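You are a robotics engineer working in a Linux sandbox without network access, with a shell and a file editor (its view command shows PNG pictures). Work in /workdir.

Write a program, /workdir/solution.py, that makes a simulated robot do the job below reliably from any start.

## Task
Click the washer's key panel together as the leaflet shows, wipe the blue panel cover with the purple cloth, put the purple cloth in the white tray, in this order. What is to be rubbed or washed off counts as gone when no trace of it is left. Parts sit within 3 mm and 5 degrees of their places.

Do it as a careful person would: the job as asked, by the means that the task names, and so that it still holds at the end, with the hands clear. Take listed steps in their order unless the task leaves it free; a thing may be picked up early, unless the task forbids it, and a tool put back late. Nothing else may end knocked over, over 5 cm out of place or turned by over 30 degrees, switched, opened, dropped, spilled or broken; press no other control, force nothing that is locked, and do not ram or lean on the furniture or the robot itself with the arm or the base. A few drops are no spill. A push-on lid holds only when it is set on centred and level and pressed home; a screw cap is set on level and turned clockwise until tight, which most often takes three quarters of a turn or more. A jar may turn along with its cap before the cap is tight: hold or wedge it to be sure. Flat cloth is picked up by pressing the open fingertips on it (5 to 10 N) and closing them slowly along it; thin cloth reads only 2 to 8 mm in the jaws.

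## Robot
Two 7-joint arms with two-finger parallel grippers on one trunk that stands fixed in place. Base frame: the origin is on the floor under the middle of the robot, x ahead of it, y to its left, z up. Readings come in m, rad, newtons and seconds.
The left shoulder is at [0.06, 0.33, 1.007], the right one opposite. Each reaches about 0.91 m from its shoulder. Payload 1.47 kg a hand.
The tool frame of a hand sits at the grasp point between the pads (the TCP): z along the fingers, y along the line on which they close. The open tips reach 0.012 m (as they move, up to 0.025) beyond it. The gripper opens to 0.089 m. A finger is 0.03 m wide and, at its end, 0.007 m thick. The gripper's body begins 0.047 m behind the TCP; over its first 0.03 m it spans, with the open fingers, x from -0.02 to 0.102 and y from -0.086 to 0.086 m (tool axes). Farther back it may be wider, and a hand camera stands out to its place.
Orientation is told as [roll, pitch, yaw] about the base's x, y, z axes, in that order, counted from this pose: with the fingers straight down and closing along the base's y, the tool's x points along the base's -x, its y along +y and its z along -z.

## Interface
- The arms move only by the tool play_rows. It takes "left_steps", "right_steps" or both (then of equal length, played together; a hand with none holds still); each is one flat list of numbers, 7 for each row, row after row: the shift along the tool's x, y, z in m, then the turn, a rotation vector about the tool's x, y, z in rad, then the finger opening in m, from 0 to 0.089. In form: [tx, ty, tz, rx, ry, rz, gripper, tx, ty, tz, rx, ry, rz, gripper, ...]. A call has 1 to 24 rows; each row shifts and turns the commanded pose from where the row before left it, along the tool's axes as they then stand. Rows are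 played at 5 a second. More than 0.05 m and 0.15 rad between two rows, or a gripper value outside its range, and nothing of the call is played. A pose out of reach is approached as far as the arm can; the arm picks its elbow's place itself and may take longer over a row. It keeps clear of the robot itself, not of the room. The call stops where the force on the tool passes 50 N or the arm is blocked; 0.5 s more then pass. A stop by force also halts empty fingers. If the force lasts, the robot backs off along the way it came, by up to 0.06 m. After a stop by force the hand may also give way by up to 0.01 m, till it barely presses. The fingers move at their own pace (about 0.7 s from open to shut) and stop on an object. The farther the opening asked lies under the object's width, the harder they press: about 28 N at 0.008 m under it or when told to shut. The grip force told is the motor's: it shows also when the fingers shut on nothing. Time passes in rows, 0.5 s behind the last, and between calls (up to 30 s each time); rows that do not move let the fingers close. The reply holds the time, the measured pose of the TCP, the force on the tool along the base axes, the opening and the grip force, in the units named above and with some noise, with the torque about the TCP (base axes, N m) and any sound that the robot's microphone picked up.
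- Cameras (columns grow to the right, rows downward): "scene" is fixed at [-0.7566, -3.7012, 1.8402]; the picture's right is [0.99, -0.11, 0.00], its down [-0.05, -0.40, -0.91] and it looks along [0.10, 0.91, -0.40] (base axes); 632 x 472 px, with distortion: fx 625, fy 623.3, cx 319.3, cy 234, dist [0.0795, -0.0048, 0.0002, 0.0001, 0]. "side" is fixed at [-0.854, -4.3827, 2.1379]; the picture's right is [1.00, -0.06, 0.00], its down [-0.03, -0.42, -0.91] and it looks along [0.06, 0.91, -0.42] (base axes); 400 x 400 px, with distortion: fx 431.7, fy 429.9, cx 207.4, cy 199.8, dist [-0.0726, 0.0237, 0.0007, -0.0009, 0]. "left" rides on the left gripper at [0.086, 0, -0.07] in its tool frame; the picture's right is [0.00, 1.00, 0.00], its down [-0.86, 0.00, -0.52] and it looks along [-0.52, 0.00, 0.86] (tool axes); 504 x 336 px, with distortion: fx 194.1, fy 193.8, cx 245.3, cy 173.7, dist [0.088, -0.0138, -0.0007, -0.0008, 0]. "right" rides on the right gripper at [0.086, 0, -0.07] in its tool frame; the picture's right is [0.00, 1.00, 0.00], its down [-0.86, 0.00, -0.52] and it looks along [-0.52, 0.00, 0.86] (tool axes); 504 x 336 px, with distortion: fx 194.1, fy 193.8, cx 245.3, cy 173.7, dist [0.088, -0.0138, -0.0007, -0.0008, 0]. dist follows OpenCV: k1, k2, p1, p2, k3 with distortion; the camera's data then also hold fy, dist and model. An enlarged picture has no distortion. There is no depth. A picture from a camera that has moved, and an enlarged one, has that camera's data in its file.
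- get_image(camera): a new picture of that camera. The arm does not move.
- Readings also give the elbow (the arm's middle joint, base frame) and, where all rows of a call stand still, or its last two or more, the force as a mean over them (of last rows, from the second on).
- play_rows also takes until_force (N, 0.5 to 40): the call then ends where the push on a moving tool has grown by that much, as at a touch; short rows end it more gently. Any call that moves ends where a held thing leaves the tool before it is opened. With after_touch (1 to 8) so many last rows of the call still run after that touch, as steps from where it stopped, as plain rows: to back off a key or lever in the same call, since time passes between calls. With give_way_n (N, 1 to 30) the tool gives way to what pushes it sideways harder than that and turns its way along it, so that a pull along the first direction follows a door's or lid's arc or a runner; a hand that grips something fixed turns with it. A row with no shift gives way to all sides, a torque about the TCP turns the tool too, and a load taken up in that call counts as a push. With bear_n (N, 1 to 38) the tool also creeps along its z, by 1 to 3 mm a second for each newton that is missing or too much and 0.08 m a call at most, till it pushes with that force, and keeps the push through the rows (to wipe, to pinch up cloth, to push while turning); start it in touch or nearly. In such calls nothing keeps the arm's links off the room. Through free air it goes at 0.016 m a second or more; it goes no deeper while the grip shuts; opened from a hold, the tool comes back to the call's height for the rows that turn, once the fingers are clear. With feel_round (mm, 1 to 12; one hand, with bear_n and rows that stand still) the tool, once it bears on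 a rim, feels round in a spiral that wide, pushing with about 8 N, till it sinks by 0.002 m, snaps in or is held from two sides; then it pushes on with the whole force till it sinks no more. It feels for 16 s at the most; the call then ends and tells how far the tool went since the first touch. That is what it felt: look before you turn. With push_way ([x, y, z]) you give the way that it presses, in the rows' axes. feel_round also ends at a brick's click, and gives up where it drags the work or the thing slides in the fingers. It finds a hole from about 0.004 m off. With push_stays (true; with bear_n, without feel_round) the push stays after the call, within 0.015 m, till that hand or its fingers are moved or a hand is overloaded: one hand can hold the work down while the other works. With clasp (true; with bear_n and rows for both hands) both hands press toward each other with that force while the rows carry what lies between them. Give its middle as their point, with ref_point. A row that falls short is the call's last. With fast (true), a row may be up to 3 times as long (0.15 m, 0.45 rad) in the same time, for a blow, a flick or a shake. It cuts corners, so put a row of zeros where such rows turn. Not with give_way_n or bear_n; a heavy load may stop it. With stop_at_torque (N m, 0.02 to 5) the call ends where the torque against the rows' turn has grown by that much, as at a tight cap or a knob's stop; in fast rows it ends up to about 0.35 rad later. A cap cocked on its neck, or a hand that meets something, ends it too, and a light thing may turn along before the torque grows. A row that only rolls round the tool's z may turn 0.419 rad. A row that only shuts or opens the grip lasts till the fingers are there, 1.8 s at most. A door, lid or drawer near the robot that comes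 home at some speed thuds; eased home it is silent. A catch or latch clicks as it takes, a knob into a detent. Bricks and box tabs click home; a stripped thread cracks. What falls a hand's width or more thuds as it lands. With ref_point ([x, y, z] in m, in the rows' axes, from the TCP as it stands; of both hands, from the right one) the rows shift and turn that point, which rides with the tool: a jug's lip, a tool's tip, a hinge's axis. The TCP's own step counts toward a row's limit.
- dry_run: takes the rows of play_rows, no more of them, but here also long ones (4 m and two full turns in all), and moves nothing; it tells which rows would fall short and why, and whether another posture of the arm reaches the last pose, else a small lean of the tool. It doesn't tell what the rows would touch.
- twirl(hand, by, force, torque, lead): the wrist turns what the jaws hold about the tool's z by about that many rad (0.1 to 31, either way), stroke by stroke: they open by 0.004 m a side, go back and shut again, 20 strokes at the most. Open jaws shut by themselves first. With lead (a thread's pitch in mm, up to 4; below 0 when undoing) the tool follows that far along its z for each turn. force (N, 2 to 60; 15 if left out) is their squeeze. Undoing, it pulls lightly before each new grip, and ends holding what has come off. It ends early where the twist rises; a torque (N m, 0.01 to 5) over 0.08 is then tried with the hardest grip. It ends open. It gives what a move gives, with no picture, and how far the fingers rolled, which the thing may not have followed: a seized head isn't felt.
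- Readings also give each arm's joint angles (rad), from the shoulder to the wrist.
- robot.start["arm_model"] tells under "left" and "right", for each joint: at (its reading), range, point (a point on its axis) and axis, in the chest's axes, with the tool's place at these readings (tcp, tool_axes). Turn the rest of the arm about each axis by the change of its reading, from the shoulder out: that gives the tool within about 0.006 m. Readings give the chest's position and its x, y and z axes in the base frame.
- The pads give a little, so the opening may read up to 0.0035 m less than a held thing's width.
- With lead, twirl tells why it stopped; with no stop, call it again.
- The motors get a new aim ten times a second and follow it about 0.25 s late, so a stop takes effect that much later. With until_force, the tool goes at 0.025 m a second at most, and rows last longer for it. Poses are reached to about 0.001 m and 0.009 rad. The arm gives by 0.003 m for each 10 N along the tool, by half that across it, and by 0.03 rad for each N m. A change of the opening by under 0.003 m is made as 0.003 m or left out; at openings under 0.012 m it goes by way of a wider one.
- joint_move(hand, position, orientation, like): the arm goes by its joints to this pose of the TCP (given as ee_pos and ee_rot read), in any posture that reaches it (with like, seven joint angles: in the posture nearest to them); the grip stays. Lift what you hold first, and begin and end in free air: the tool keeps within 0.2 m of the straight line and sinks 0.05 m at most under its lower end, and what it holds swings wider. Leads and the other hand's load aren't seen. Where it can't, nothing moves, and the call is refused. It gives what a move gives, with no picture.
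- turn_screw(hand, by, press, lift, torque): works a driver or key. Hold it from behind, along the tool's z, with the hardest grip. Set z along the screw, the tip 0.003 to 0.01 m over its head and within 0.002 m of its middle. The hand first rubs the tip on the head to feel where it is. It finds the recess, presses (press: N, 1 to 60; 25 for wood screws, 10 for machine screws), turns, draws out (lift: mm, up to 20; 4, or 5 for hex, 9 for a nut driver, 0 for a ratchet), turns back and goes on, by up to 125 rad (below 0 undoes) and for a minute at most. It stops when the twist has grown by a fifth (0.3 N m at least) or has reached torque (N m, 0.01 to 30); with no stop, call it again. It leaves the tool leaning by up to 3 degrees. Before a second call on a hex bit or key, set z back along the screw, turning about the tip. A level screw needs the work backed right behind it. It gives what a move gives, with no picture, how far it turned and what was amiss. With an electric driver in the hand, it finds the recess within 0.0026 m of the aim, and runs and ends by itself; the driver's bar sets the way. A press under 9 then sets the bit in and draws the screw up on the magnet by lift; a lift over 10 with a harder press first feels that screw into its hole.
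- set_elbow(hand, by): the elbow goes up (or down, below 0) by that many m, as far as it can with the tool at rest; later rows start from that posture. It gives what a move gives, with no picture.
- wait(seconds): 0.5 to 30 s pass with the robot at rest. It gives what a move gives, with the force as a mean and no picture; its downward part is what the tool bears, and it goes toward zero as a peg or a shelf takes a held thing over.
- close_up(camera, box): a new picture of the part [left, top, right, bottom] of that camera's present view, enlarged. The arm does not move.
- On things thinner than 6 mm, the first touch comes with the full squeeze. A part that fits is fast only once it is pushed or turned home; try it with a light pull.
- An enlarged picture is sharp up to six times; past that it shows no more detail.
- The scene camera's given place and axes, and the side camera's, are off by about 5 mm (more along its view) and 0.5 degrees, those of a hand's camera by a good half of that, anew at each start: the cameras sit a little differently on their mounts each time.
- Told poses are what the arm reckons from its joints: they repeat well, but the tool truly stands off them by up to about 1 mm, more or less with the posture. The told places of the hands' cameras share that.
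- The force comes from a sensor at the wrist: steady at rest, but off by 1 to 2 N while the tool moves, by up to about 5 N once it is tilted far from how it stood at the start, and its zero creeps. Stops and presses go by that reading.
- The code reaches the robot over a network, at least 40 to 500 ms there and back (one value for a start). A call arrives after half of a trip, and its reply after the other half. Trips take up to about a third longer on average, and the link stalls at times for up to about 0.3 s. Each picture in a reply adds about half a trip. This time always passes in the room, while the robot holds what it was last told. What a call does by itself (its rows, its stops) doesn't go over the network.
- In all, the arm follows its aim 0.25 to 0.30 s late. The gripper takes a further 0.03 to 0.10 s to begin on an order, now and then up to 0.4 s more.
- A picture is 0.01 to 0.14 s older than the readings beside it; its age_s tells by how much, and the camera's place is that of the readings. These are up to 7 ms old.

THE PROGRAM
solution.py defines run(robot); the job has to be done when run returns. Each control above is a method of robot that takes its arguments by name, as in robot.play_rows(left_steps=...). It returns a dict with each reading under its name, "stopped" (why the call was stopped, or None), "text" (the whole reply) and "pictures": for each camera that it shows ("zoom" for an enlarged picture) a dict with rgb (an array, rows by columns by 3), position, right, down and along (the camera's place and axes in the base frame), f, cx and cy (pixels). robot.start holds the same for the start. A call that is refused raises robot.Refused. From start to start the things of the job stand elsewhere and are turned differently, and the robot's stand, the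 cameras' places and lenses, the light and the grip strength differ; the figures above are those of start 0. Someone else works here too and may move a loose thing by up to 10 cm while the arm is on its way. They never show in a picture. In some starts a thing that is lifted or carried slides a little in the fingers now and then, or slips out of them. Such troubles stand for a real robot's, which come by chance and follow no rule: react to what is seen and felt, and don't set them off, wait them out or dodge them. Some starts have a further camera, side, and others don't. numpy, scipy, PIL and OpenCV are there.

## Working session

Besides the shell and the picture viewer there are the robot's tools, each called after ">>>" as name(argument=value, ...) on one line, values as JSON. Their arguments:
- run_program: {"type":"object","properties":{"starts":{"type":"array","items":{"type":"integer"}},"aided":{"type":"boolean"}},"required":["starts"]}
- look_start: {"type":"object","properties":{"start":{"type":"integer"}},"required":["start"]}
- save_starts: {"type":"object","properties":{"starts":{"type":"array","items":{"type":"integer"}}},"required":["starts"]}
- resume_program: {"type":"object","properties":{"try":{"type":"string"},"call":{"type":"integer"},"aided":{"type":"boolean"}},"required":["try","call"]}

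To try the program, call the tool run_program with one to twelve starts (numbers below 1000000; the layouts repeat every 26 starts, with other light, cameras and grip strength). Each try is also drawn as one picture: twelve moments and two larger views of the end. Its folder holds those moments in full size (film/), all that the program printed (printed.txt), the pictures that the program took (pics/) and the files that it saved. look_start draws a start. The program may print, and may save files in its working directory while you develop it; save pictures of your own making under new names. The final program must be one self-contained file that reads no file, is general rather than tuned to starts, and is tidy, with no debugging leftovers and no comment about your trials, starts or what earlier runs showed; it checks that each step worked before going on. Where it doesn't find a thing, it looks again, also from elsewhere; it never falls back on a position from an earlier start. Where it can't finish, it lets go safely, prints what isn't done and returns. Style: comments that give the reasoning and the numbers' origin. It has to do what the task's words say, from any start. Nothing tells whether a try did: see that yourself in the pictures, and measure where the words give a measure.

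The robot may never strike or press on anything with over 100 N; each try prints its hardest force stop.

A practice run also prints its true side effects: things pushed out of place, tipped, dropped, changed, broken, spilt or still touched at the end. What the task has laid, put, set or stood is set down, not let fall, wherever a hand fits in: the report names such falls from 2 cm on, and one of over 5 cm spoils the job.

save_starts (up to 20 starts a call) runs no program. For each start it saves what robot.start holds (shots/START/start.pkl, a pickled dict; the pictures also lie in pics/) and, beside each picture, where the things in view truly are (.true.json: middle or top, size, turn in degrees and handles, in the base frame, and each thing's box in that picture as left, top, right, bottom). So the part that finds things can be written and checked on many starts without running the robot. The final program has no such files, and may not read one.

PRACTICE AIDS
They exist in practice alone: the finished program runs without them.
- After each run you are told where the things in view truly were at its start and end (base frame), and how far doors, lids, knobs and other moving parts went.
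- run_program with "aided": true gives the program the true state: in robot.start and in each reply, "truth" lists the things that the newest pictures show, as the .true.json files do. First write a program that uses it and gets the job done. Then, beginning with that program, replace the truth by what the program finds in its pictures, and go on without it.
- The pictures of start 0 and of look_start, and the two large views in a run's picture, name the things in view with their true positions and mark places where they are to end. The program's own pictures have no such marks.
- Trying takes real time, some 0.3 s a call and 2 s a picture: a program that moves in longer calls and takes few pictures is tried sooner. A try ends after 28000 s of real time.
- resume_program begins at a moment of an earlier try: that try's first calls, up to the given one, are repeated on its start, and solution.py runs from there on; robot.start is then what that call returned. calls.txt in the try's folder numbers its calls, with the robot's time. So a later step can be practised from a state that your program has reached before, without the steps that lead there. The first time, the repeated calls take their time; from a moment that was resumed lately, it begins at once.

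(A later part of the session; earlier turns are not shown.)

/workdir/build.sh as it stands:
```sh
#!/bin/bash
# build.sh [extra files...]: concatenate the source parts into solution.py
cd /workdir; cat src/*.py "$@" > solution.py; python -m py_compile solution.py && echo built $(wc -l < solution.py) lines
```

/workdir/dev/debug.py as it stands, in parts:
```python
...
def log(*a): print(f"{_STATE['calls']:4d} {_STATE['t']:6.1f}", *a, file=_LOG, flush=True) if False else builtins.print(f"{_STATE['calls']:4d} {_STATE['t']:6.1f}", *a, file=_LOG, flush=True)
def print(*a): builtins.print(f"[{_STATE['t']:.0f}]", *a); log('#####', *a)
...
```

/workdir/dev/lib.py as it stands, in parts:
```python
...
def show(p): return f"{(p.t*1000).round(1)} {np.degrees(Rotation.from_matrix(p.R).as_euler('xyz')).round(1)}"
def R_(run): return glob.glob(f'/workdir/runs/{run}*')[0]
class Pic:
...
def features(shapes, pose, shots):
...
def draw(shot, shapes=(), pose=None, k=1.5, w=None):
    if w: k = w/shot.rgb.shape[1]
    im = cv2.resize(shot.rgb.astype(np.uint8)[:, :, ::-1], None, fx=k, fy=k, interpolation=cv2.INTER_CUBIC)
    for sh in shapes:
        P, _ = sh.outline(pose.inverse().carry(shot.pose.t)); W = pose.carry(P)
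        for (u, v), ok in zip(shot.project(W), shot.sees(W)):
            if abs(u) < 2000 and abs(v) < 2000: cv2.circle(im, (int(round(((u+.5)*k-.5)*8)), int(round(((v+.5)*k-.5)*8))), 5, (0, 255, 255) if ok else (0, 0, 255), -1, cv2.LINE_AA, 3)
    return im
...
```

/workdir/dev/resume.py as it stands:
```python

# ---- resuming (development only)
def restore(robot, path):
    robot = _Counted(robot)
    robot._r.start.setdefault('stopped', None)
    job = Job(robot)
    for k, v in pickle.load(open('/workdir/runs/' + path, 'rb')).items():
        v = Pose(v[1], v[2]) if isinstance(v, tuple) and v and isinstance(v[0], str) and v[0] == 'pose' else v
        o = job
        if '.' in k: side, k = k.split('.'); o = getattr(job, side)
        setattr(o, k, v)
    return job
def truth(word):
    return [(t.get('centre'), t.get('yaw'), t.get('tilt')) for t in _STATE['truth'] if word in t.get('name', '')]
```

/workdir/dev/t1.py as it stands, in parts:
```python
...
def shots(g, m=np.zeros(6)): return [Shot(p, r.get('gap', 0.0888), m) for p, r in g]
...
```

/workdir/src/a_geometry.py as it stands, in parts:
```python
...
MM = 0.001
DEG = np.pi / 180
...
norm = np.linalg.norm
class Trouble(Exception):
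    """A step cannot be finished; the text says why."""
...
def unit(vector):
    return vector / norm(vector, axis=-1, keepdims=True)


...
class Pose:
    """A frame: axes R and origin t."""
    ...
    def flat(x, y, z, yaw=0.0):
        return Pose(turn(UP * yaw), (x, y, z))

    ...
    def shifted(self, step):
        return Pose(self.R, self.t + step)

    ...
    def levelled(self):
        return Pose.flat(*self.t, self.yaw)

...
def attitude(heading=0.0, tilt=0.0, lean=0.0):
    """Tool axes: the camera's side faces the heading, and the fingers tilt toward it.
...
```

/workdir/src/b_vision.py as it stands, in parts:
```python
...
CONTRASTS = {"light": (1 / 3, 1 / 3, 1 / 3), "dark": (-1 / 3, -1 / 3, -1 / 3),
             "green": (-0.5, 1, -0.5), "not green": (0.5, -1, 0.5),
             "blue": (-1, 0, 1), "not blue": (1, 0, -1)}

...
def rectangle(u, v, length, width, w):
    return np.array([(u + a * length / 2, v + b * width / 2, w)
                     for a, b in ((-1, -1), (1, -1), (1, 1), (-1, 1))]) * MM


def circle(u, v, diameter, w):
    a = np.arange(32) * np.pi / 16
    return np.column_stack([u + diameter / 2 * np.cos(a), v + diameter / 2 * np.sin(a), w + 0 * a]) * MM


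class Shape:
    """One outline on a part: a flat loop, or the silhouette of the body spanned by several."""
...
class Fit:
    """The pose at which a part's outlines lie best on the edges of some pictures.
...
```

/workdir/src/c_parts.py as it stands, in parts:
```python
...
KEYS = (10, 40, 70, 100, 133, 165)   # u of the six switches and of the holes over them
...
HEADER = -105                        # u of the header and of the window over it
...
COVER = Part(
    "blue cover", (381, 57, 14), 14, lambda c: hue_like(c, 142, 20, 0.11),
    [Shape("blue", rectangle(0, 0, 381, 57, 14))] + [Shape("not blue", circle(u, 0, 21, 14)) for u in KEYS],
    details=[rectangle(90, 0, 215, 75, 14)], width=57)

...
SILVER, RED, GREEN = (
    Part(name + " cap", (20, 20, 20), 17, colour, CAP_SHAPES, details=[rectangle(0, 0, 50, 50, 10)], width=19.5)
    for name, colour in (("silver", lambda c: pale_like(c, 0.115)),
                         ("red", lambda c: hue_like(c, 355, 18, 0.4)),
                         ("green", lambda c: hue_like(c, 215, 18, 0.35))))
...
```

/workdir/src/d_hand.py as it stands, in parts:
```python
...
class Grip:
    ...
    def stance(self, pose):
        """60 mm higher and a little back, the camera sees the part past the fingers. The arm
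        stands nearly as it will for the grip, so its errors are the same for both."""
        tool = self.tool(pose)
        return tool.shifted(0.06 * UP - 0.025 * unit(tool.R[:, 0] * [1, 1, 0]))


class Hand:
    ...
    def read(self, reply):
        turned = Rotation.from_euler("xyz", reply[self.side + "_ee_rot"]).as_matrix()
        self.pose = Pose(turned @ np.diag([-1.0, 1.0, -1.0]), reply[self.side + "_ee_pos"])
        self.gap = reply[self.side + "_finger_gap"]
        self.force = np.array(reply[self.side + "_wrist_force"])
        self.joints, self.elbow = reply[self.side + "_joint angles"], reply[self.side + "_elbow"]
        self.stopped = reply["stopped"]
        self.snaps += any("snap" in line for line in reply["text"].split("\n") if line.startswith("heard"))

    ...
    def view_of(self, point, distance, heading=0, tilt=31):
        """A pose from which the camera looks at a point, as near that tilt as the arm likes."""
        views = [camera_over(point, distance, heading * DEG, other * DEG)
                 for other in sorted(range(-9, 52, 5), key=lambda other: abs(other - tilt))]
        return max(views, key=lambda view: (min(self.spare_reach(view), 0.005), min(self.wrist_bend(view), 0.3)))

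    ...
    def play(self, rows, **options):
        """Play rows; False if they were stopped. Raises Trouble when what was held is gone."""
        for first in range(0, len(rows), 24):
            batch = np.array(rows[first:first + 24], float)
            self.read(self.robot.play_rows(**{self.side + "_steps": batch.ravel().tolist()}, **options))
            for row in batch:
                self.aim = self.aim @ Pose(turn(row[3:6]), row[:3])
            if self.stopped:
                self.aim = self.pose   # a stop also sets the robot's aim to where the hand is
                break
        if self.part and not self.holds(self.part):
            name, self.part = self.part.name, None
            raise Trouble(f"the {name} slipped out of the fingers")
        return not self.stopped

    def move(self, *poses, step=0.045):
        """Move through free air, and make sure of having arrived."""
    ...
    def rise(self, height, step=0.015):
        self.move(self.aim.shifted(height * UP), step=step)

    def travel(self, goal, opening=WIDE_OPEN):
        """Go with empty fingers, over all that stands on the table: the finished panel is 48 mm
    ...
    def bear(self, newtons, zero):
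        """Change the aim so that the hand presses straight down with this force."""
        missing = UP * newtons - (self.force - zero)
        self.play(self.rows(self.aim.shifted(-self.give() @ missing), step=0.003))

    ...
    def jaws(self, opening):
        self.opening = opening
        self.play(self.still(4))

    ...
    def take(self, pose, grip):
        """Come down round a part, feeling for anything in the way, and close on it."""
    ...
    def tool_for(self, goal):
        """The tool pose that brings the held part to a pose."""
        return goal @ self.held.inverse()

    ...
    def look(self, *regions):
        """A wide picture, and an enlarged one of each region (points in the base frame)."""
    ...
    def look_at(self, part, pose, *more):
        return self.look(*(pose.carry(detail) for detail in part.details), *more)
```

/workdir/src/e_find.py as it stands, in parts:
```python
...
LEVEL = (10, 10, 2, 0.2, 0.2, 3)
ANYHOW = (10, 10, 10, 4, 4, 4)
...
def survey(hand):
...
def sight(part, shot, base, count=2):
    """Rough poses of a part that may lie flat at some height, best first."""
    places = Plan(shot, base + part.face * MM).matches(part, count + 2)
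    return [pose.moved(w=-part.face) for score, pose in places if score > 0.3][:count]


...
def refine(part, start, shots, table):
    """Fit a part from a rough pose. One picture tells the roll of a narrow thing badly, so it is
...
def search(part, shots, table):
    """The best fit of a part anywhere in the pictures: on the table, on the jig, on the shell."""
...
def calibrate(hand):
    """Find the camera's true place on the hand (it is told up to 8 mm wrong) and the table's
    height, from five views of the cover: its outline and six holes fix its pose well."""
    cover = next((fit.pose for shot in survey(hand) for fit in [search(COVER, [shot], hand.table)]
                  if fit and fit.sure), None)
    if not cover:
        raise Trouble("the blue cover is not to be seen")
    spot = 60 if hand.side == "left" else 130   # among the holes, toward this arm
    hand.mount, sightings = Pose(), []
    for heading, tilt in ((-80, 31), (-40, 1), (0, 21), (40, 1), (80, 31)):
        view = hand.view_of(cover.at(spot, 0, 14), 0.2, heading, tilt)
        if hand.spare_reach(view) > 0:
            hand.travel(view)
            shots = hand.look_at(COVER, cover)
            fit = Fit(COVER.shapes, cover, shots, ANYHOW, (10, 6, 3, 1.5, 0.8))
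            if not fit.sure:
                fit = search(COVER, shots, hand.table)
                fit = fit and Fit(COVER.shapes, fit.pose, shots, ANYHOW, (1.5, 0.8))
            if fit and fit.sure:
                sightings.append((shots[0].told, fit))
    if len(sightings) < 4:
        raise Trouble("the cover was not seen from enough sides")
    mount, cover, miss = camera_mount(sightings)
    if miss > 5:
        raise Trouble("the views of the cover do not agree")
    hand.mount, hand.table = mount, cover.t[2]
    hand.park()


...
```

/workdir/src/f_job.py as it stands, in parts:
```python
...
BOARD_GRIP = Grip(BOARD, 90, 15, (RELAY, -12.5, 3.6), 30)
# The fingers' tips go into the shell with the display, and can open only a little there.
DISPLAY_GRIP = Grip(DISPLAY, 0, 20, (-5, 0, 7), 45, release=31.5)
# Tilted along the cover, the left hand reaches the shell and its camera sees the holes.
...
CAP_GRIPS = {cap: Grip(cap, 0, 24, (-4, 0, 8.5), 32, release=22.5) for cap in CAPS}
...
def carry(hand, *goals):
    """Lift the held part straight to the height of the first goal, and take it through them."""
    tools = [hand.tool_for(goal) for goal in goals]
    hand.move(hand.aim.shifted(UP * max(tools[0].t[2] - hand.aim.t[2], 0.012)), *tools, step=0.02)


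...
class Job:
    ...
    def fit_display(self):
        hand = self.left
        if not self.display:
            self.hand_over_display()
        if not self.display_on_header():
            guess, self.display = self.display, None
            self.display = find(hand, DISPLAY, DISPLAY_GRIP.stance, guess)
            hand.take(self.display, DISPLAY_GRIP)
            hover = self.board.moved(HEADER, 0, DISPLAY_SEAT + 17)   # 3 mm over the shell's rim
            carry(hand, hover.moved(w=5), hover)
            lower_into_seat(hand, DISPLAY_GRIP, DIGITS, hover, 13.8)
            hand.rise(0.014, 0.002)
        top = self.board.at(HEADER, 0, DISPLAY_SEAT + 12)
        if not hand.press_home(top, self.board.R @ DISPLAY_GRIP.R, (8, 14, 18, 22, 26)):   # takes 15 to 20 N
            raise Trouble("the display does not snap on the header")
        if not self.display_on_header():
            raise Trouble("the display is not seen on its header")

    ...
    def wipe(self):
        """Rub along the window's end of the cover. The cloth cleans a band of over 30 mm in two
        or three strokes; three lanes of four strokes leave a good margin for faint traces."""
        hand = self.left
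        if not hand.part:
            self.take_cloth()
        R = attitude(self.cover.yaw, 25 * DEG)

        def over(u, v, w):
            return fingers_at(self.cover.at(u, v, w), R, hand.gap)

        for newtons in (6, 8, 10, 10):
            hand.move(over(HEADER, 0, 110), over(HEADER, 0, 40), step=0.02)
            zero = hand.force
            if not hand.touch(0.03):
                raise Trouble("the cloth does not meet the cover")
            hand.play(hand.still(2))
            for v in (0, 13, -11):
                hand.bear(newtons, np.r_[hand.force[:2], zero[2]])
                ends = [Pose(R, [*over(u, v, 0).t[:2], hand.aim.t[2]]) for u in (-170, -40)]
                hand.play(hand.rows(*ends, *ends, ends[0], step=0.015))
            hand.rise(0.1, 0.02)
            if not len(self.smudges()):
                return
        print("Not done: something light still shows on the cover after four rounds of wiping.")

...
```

View /workdir/pics/a.png

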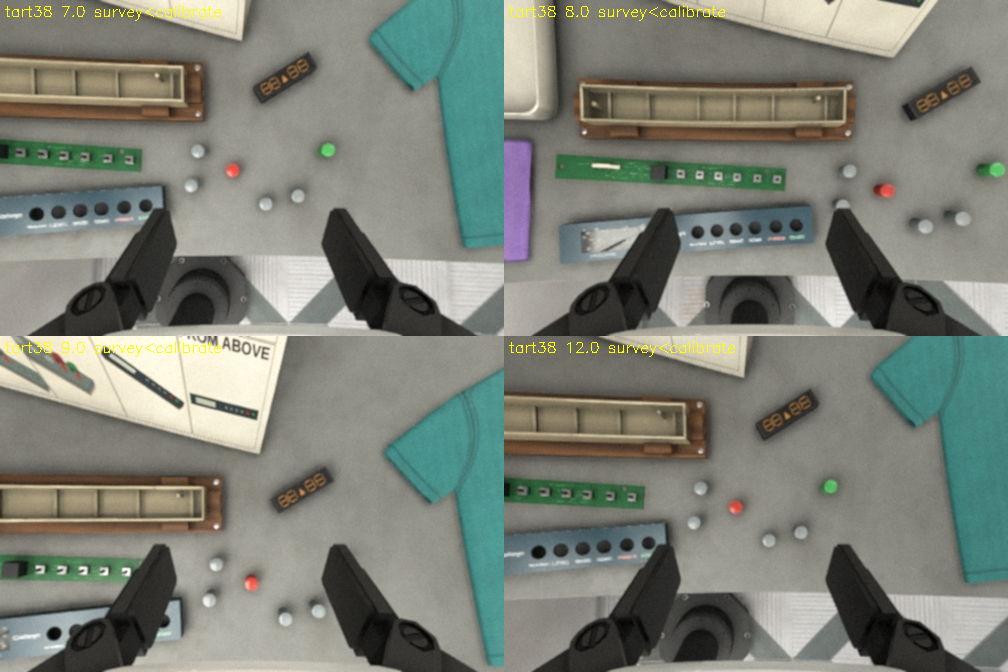

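```bash
cd /workdir && awk '$2>=36 && $2<=95' runs/028_start38/log.txt | grep "PIC\|MOUNT\|fit.* -8[0-9]\.[0-9]*\] moved" | sed 's/  */ /g; s/\[ /[/g; s/moved.*share/share/' | awk '{ if ($3=="fit") {k++; if (k<3) print} else {k=0; print} }' | cut -c1-130 | head -32; cat > dev/t13.py <<'EOF'
exec(open('/workdir/dev/lib.py').read())
p = Pic('028_start38', 8); ims=[]
for n in (8, 11):
    p = Pic('028_start38', n); f = refine(COVER, Pose.flat(0.569, 0.092, 0.74, -86*DEG), p.shots, 0.74); print(show(f.pose), f.share, f.weakest, features(COVER.shapes, f.pose, p.shots))
    ims.append(draw(p.shots[0], COVER.shapes, f.pose, k=3)[480:900, 100:1200] if n==8 else draw(p.shots[0], COVER.shapes, f.pose, k=3)[250:670, 250:1350])
cv2.imwrite('pics/a.png', np.vstack(ims))
EOF
python dev/t13.py
```

```text
 24 36.3 PIC 7 right survey<calibrate []
 24 36.3 fit cover refine<search [570.1 82. 741.6] [4.5 -3.1 -85.8] share 0.53 weak 0.25 n 295
 26 42.7 PIC 8 right survey<calibrate []
 26 42.7 fit cover refine<search [567.6 89.4 738. ] [-3.8 0.7 -86.3] share 0.61 weak 0.25 n 430
 26 42.7 fit cover refine<search [568.9 89.4 739.2] [-0.1 0. -86.2] share 0.57 weak 0.21 n 400
 28 49.1 PIC 9 right survey<calibrate []
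 30 55.6 PIC 10 right survey<calibrate []
 32 62.7 PIC 11 right survey<calibrate []
 34 69.7 PIC 12 right survey<calibrate []
 34 69.7 fit cover refine<search [570.7 82.3 742.6] [5.5 -2.6 -85.9] share 0.60 weak 0.31 n 329
 34 69.7 fit cover refine<search [569.1 86.1 740.2] [0. 0. -86.1] share 0.54 weak 0.19 n 298
 37 74.0 PIC 13 right calibrate<insist [(332, 504)]
 40 77.6 PIC 14 right calibrate<insist [(332, 504)]
 43 81.0 PIC 15 right calibrate<insist [(332, 504)]
 46 84.4 PIC 16 right calibrate<insist [(332, 504)]
 46 84.4 fit cover calibrate<insist [569.1 91. 739.1] [-0.2 -0. -86.1] share 0.65 weak 0.28 n 846
 51 92.8 PIC 17 right calibrate<insist [(332, 504)]
 51 92.8 MOUNT [-2.4 1.1 -1.9] [0.2 0.1 0.4] cover [568.9 92.7 740.4] [0.1 -0.1 -86.4] miss 2.18 5
[568.7  91.5 739.5] [ -1.   -0.8 -86. ] 0.6150568181818182 0.18461538461538463 {-1: (24, 1.0, 0.14), 0: (262, 0.92, -0.1), 1: (28, 1.0, -0.17), 3: (65, 0.48, 0.27), 6: (65, 0.38, 1.55), 9: (65, 0.35, 1.27), 12: (65, 0.34, 1.56), 15: (65, 0.4, 1.07), 18: (65, 0.2, 1.36)}
[568.1  90.  738.8] [  0.   0. -86.] 0.6968599033816425 0.16923076923076924 {-1: (28, 0.75, -0.7), 0: (382, 0.95, -0.05), 1: (28, 0.21, 1.19), 3: (65, 0.63, 0.66), 6: (65, 0.45, 1.42), 9: (65, 0.51, 0.95), 12: (65, 0.48, 1.04), 15: (65, 0.49, 0.91), 18: (65, 0.28, 1.65)}
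```

View /workdir/pics/a.png

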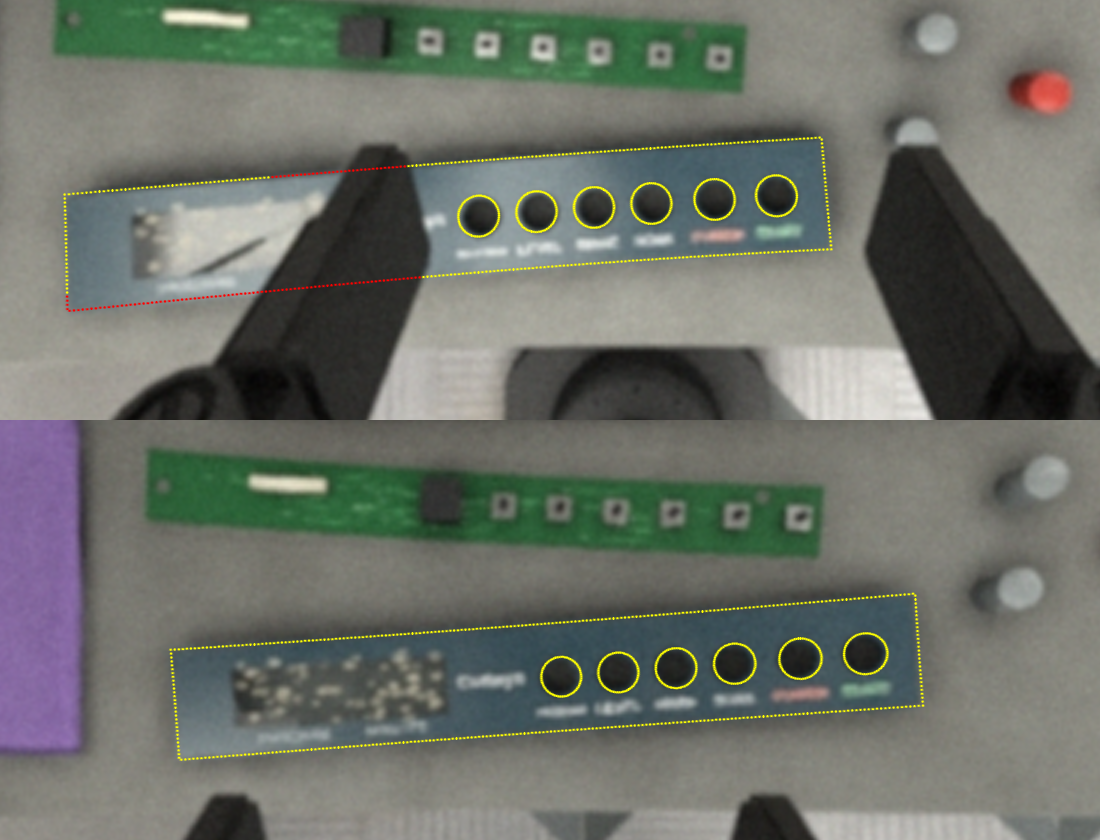

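```bash
cd /workdir && cat > dev/t14.py <<'EOF'
exec(open('/workdir/dev/lib.py').read())
import re, collections
cases = []
for run in ['028_start38', '028_start40', '028_start41', '028_start43', '028_start1', '023_start30', '026_start30']:
    last = None; done = set()
    for l in open(R_(run) + '/log.txt'):
        m = re.search(r'PIC (\d+) \S+ (\S+)', l)
        if m: last = (int(m[1]), m[2]); continue
        m = re.search(r'fit (cover|other) (\S+) \[(.*?)\] \[(.*?)\].*share (\S+) weak (\S+)', l)
        if m and (m[1] == 'cover' or m[2].startswith('insert_cap')) and float(m[5]) > 0.55 and float(m[6]) > 0.15 and last not in done:
            done.add(last); cases.append((run, last, Pose(Rotation.from_euler('xyz', np.array(m[4].split(), float), degrees=True).as_matrix(), np.array(m[3].split(), float)*MM)))
print(len(cases))
res = collections.defaultdict(list)
for run, (n, who), pose in cases:
    if who.startswith(('caps_in', 'insert')) and n % 2: continue
    p = Pic(run, n); row = []
    for k in (1, 0.75, 0.5, 0.25):
        CONTRASTS['h%s' % k] = (k, 0, -1); shapes = COVER.shapes[:1] + [Shape('h%s' % k, circle(u, 0, 21, 14)) for u in KEYS[(5 if who.startswith('insert') else 0):]]
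        f = Fit(shapes, pose, p.shots, ANYHOW if who.startswith('cal') else LEVEL, (3, 1.5, 0.8)); row += [f.share, f.weakest, norm(f.pose.t - pose.t)*1000]
    res[(who.split('<')[0], '38' in run)].append(row)
for k, v in res.items(): v = np.array(v); print(k, len(v), '\n  mean', v.mean(0).round(2).reshape(4, 3).tolist(), '\n  min ', v.min(0).round(2).reshape(4, 3)[:, :2].tolist())
EOF
time python dev/t14.py
```

```text
122
('survey', True) 3 
  mean [[0.71, 0.4, 0.18], [0.79, 0.59, 0.73], [0.8, 0.64, 0.77], [0.81, 0.65, 0.77]] 
  min  [[0.6, 0.25], [0.67, 0.35], [0.68, 0.43], [0.69, 0.48]]
('calibrate', True) 10 
  mean [[0.8, 0.57, 0.06], [0.86, 0.73, 0.34], [0.87, 0.75, 0.37], [0.87, 0.74, 0.38]] 
  min  [[0.6, 0.27], [0.72, 0.46], [0.73, 0.51], [0.74, 0.52]]
('survey', False) 13 
  mean [[0.79, 0.47, 0.09], [0.87, 0.64, 0.34], [0.9, 0.68, 0.4], [0.91, 0.69, 0.42]] 
  min  [[0.61, 0.19], [0.69, 0.46], [0.72, 0.47], [0.72, 0.49]]
('calibrate', False) 50 
  mean [[0.86, 0.67, 0.06], [0.92, 0.81, 0.2], [0.92, 0.81, 0.21], [0.93, 0.81, 0.21]] 
  min  [[0.68, 0.33], [0.72, 0.54], [0.73, 0.5], [0.74, 0.52]]
('find', False) 5 
  mean [[0.91, 0.76, 0.05], [0.94, 0.86, 0.06], [0.94, 0.85, 0.07], [0.94, 0.84, 0.08]] 
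  min  [[0.87, 0.71], [0.9, 0.76], [0.88, 0.72], [0.88, 0.69]]
('lower_into_seat', False) 5 
  mean [[0.91, 0.8, 0.06], [0.9, 0.73, 0.07], [0.9, 0.68, 0.08], [0.89, 0.65, 0.08]] 
  min  [[0.87, 0.75], [0.89, 0.68], [0.89, 0.6], [0.87, 0.56]]
('insert_cap', False) 5 
  mean [[0.83, 0.69, 0.37], [0.85, 0.78, 0.45], [0.85, 0.77, 0.47], [0.84, 0.76, 0.48]] 
  min  [[0.72, 0.47], [0.77, 0.47], [0.76, 0.49], [0.77, 0.48]]
('caps_in_holes', False) 12 
  mean [[0.76, 0.38, 0.08], [0.72, 0.26, 0.1], [0.72, 0.26, 0.11], [0.72, 0.27, 0.12]] 
  min  [[0.6, 0.16], [0.51, 0.0], [0.53, 0.0], [0.52, 0.0]]
real	0m14.561s
user	0m14.501s
sys	0m0.144s
```

```bash
cd /workdir && python - <<'EOF'
def sub(p, *pairs):
    s=open(p).read()
    for a,b in pairs:
        assert a in s, (p, a)
        s=s.replace(a,b)
    open(p,'w').write(s)
open('dev/edit.py','w').write('''def sub(p, *pairs):
    p = '/workdir/src/' + p + '.py'; s = open(p).read()
    for a, b in pairs:
        assert s.count(a) == 1, (p, s.count(a), a)
        s = s.replace(a, b)
    open(p, 'w').write(s)
def between(p, a, b, new):
    p = '/workdir/src/' + p + '.py'; s = open(p).read()
    i = s.index(a); j = s.index(b, i) if b else len(s)
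    open(p, 'w').write(s[:i] + new + s[j:])
''')
sub('src/b_vision.py', ('''"not blue": (1, 0, -1)}''','''"not blue": (1, 0, -1), "dark or not blue": (0.7, 0, -1)}'''))
sub('src/c_parts.py', ('''    [Shape("blue", rectangle(0, 0, 381, 57, 14))] + [Shape("not blue", circle(u, 0, 21, 14)) for u in KEYS],''',
 '''    [Shape("blue", rectangle(0, 0, 381, 57, 14))]
    + [Shape("dark or not blue", circle(u, 0, 21, 14)) for u in KEYS],'''))
sub('src/e_find.py', ("                  if fit and fit.sure), None)","                  if fit and fit.share > 0.5), None)"))
sub('src/d_hand.py', ('''        self.stopped = reply["stopped"]
''','''        self.stopped = reply["stopped"] or ("out of reach" if "out of reach" in reply["text"] else None)
'''),
('''            raise Trouble(f"the {name} slipped out of the fingers")
''','''            raise Trouble(f"the {name} slipped out of the fingers")
        if self.stopped == "out of reach":
            raise Trouble(f"the {self.side} arm cannot reach that far")
'''))
sub('src/f_job.py', ("release=31.5)","release=28.6)"),
("""# The fingers' tips go into the shell with the display, and can open only a little there.""",
 """# The fingertips go 5 mm into the shell with the display: 28 + 2 * 7 of its 44 mm. Opened by more
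# than 1 mm in there, they wedge and lift the shell."""),
("            hand.rise(0.014, 0.002)\n","            hand.rise(0.0065, 0.002)\n            hand.jaws(DISPLAY_GRIP.opening)   # just over the rim, in case it still clings to the pads\n"),
("        R = attitude(self.cover.yaw, 25 * DEG)\n","        R = attitude(self.cover.yaw + 25 * DEG, 25 * DEG)   # along the cover as nearly as the arm reaches\n"),
("""            for v in (0, 13, -11):
                hand.bear(newtons, np.r_[hand.force[:2], zero[2]])
                ends = [Pose(R, [*over(u, v, 0).t[:2], hand.aim.t[2]]) for u in (-170, -40)]
                hand.play(hand.rows(*ends, *ends, ends[0], step=0.015))
""","""            for v in (0, 0, 13, 13, -11, -11):
                hand.bear(newtons, np.r_[hand.force[:2], zero[2]])   # anew, as the cloth flattens
                stroke = [Pose(R, [*over(u, v, 0).t[:2], hand.aim.t[2]]) for u in (-170, -40, HEADER)]
                hand.play(hand.rows(*stroke, step=0.015))
"""))
EOF
grep -n "Done: the cover" runs/028_start40/log.txt; ls runs/028_start40/*.pkl
cat > dev/ex24.py <<'EOF'
def run(robot):
    job = restore(robot, '028_start40/' + STATE40)
    h = job.right
    rng = np.random.default_rng(1)
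    # drops from the carrying heights, by opening the jaws on the way
    for k, (part, x, y, w) in enumerate(((RED, 0.60, -0.05, 48), (GREEN, 0.66, 0.0, 48), (SILVER, 0.66, -0.09, 48), (SILVER, 0.58, 0.03, 25), (SILVER, 0.6, -0.12, 25), (SILVER, 0.715, -0.03, 48))):
        for shot in survey(h):
            leads = [l for l in sight(part, shot, h.table, 8) if l.t[1] < -0.14 and l.t[0] < 0.72]
            break
        lead = Pose.flat(*leads[0].t, -15*DEG)
        h.travel(CAP_GRIPS[part].stance(lead)); shots = h.look_at(part, lead)
        cap = Fit(part.shapes, lead, shots[1:], (5, 5, 0.3, 0.05, 0.05, 0.05)).pose.levelled()
        h.take(cap, CAP_GRIPS[part])
        goal = Pose.flat(x, y, h.table + w*MM)
        way = unit((goal.t - cap.t) * [1, 1, 0])
        carry(h, goal.shifted(-0.07*way))
        rows = h.rows(h.tool_for(goal.shifted(0.03*way)), step=0.02)
        for r in range(3, len(rows)): rows[r] = list(rows[r][:6]) + [0.03]
        h.part = None; h.opening = 0.03; h.play(rows)
        h.travel(h.view_of(np.array([0.64, -0.05, h.table]), 0.27)); h.look()
        print(k, part.name, (x, y, w), [t for t in truth(part.name.split()[0] + ' key') if t[0][1] > -0.15])
EOF
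```

```text
238: 180  260.8 ##### Done: the cover on the shell
runs/028_start40/state_125.pkl
runs/028_start40/state_180.pkl
runs/028_start40/state_207.pkl
runs/028_start40/state_22.pkl
runs/028_start40/state_239.pkl
runs/028_start40/state_271.pkl
runs/028_start40/state_3.pkl
runs/028_start40/state_303.pkl
runs/028_start40/state_332.pkl
runs/028_start40/state_361.pkl
runs/028_start40/state_366.pkl
runs/028_start40/state_41.pkl
runs/028_start40/state_68.pkl
```

```bash
cd /workdir && sed -i "s/ + STATE40/ + 'state_180.pkl'/" dev/ex24.py && ./build.sh dev/debug.py dev/resume.py dev/ex24.py
```

```text
built 1522 lines
```

>>> resume_program(try="runs/028_start40", call=180, aided=true)

```text
start 40: the program ran to its end; ended at 373 s after 80 calls; force stops 0; side effects: none; picture: runs/029_start40/film.png
truly, at the start (base frame, m): green circuit board middle [0.658, 0.096, 0.747], turned -90.0 degrees; black display block middle [0.733, -0.302, 0.746], turned -97.0 degrees; blue panel cover middle [0.576, 0.07, 0.747], turned -85.0 degrees; silver key cap middle [0.605, -0.159, 0.75], turned 157.0 degrees; silver key cap middle [0.67, -0.217, 0.75], turned -154.0 degrees; silver key cap middle [0.661, -0.39, 0.75], turned 177.0 degrees; silver key cap middle [0.638, -0.27, 0.75], turned 169.0 degrees; red key cap middle [0.561, -0.188, 0.75], turned 175.0 degrees; green key cap middle [0.644, -0.338, 0.75], turned -163.0 degrees; purple cloth middle [0.62, 0.382, 0.743], its own corners [[0.53, 0.426, 0.742], [0.531, 0.425, 0.745], [0.71, 0.421, 0.745], [0.709, 0.424, 0.742]], 56% lying open; panel tray top [0.86, 0.385, 0.744], turned -90.0 degrees; beige panel shell middle [0.76, 0.05, 0.764], turned -90.0 degrees
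truly, at the end (base frame, m): green circuit board middle [0.761, 0.048, 0.767], turned -90.0 degrees; black display block middle [0.761, 0.153, 0.769], turned -90.0 degrees; blue panel cover middle [0.761, 0.049, 0.772], turned -90.0 degrees; silver key cap middle [0.698, -0.031, 0.75], turned 169.0 degrees; silver key cap middle [0.64, -0.097, 0.75], turned 66.0 degrees; silver key cap middle [0.668, -0.125, 0.75], turned -160.0 degrees; silver key cap middle [0.605, 0.005, 0.75], turned -104.0 degrees; red key cap middle [0.612, -0.054, 0.75], turned -172.0 degrees; green key cap middle [0.644, -0.007, 0.75], turned -154.0 degrees; purple cloth middle [0.62, 0.382, 0.743], its own corners [[0.53, 0.426, 0.742], [0.531, 0.425, 0.745], [0.71, 0.421, 0.745], [0.709, 0.424, 0.742]], 56% lying open; panel tray top [0.86, 0.385, 0.744], turned -90.0 degrees; beige panel shell middle [0.761, 0.049, 0.764], turned -90.0 degrees; white tray middle [0.86, 0.385, 0.755], turned -90.0 degrees; leaflet middle [1.005, 0.01, 0.873], turned -77.0 degrees
[278] 0 red cap (0.6, -0.05, 48) [([0.612, -0.054, 0.75], -172.0, 0)]
[297] 1 green cap (0.66, 0.0, 48) [([0.644, -0.007, 0.75], -154.0, 0)]
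[316] 2 silver cap (0.66, -0.09, 48) [([0.668, -0.125, 0.75], -160.0, 91)]
[337] 3 silver cap (0.58, 0.03, 25) [([0.668, -0.125, 0.75], -160.0, 91), ([0.605, 0.005, 0.75], -104.0, 91)]
[355] 4 silver cap (0.6, -0.12, 25) [([0.639, -0.096, 0.749], 67.0, 179), ([0.668, -0.125, 0.75], -160.0, 91), ([0.605, 0.005, 0.75], -104.0, 91)]
[373] 5 silver cap (0.715, -0.03, 48) [([0.698, -0.031, 0.75], 169.0, 0), ([0.64, -0.097, 0.75], 66.0, 180), ([0.668, -0.125, 0.75], -160.0, 91), ([0.605, 0.005, 0.75], -104.0, 91)]
```

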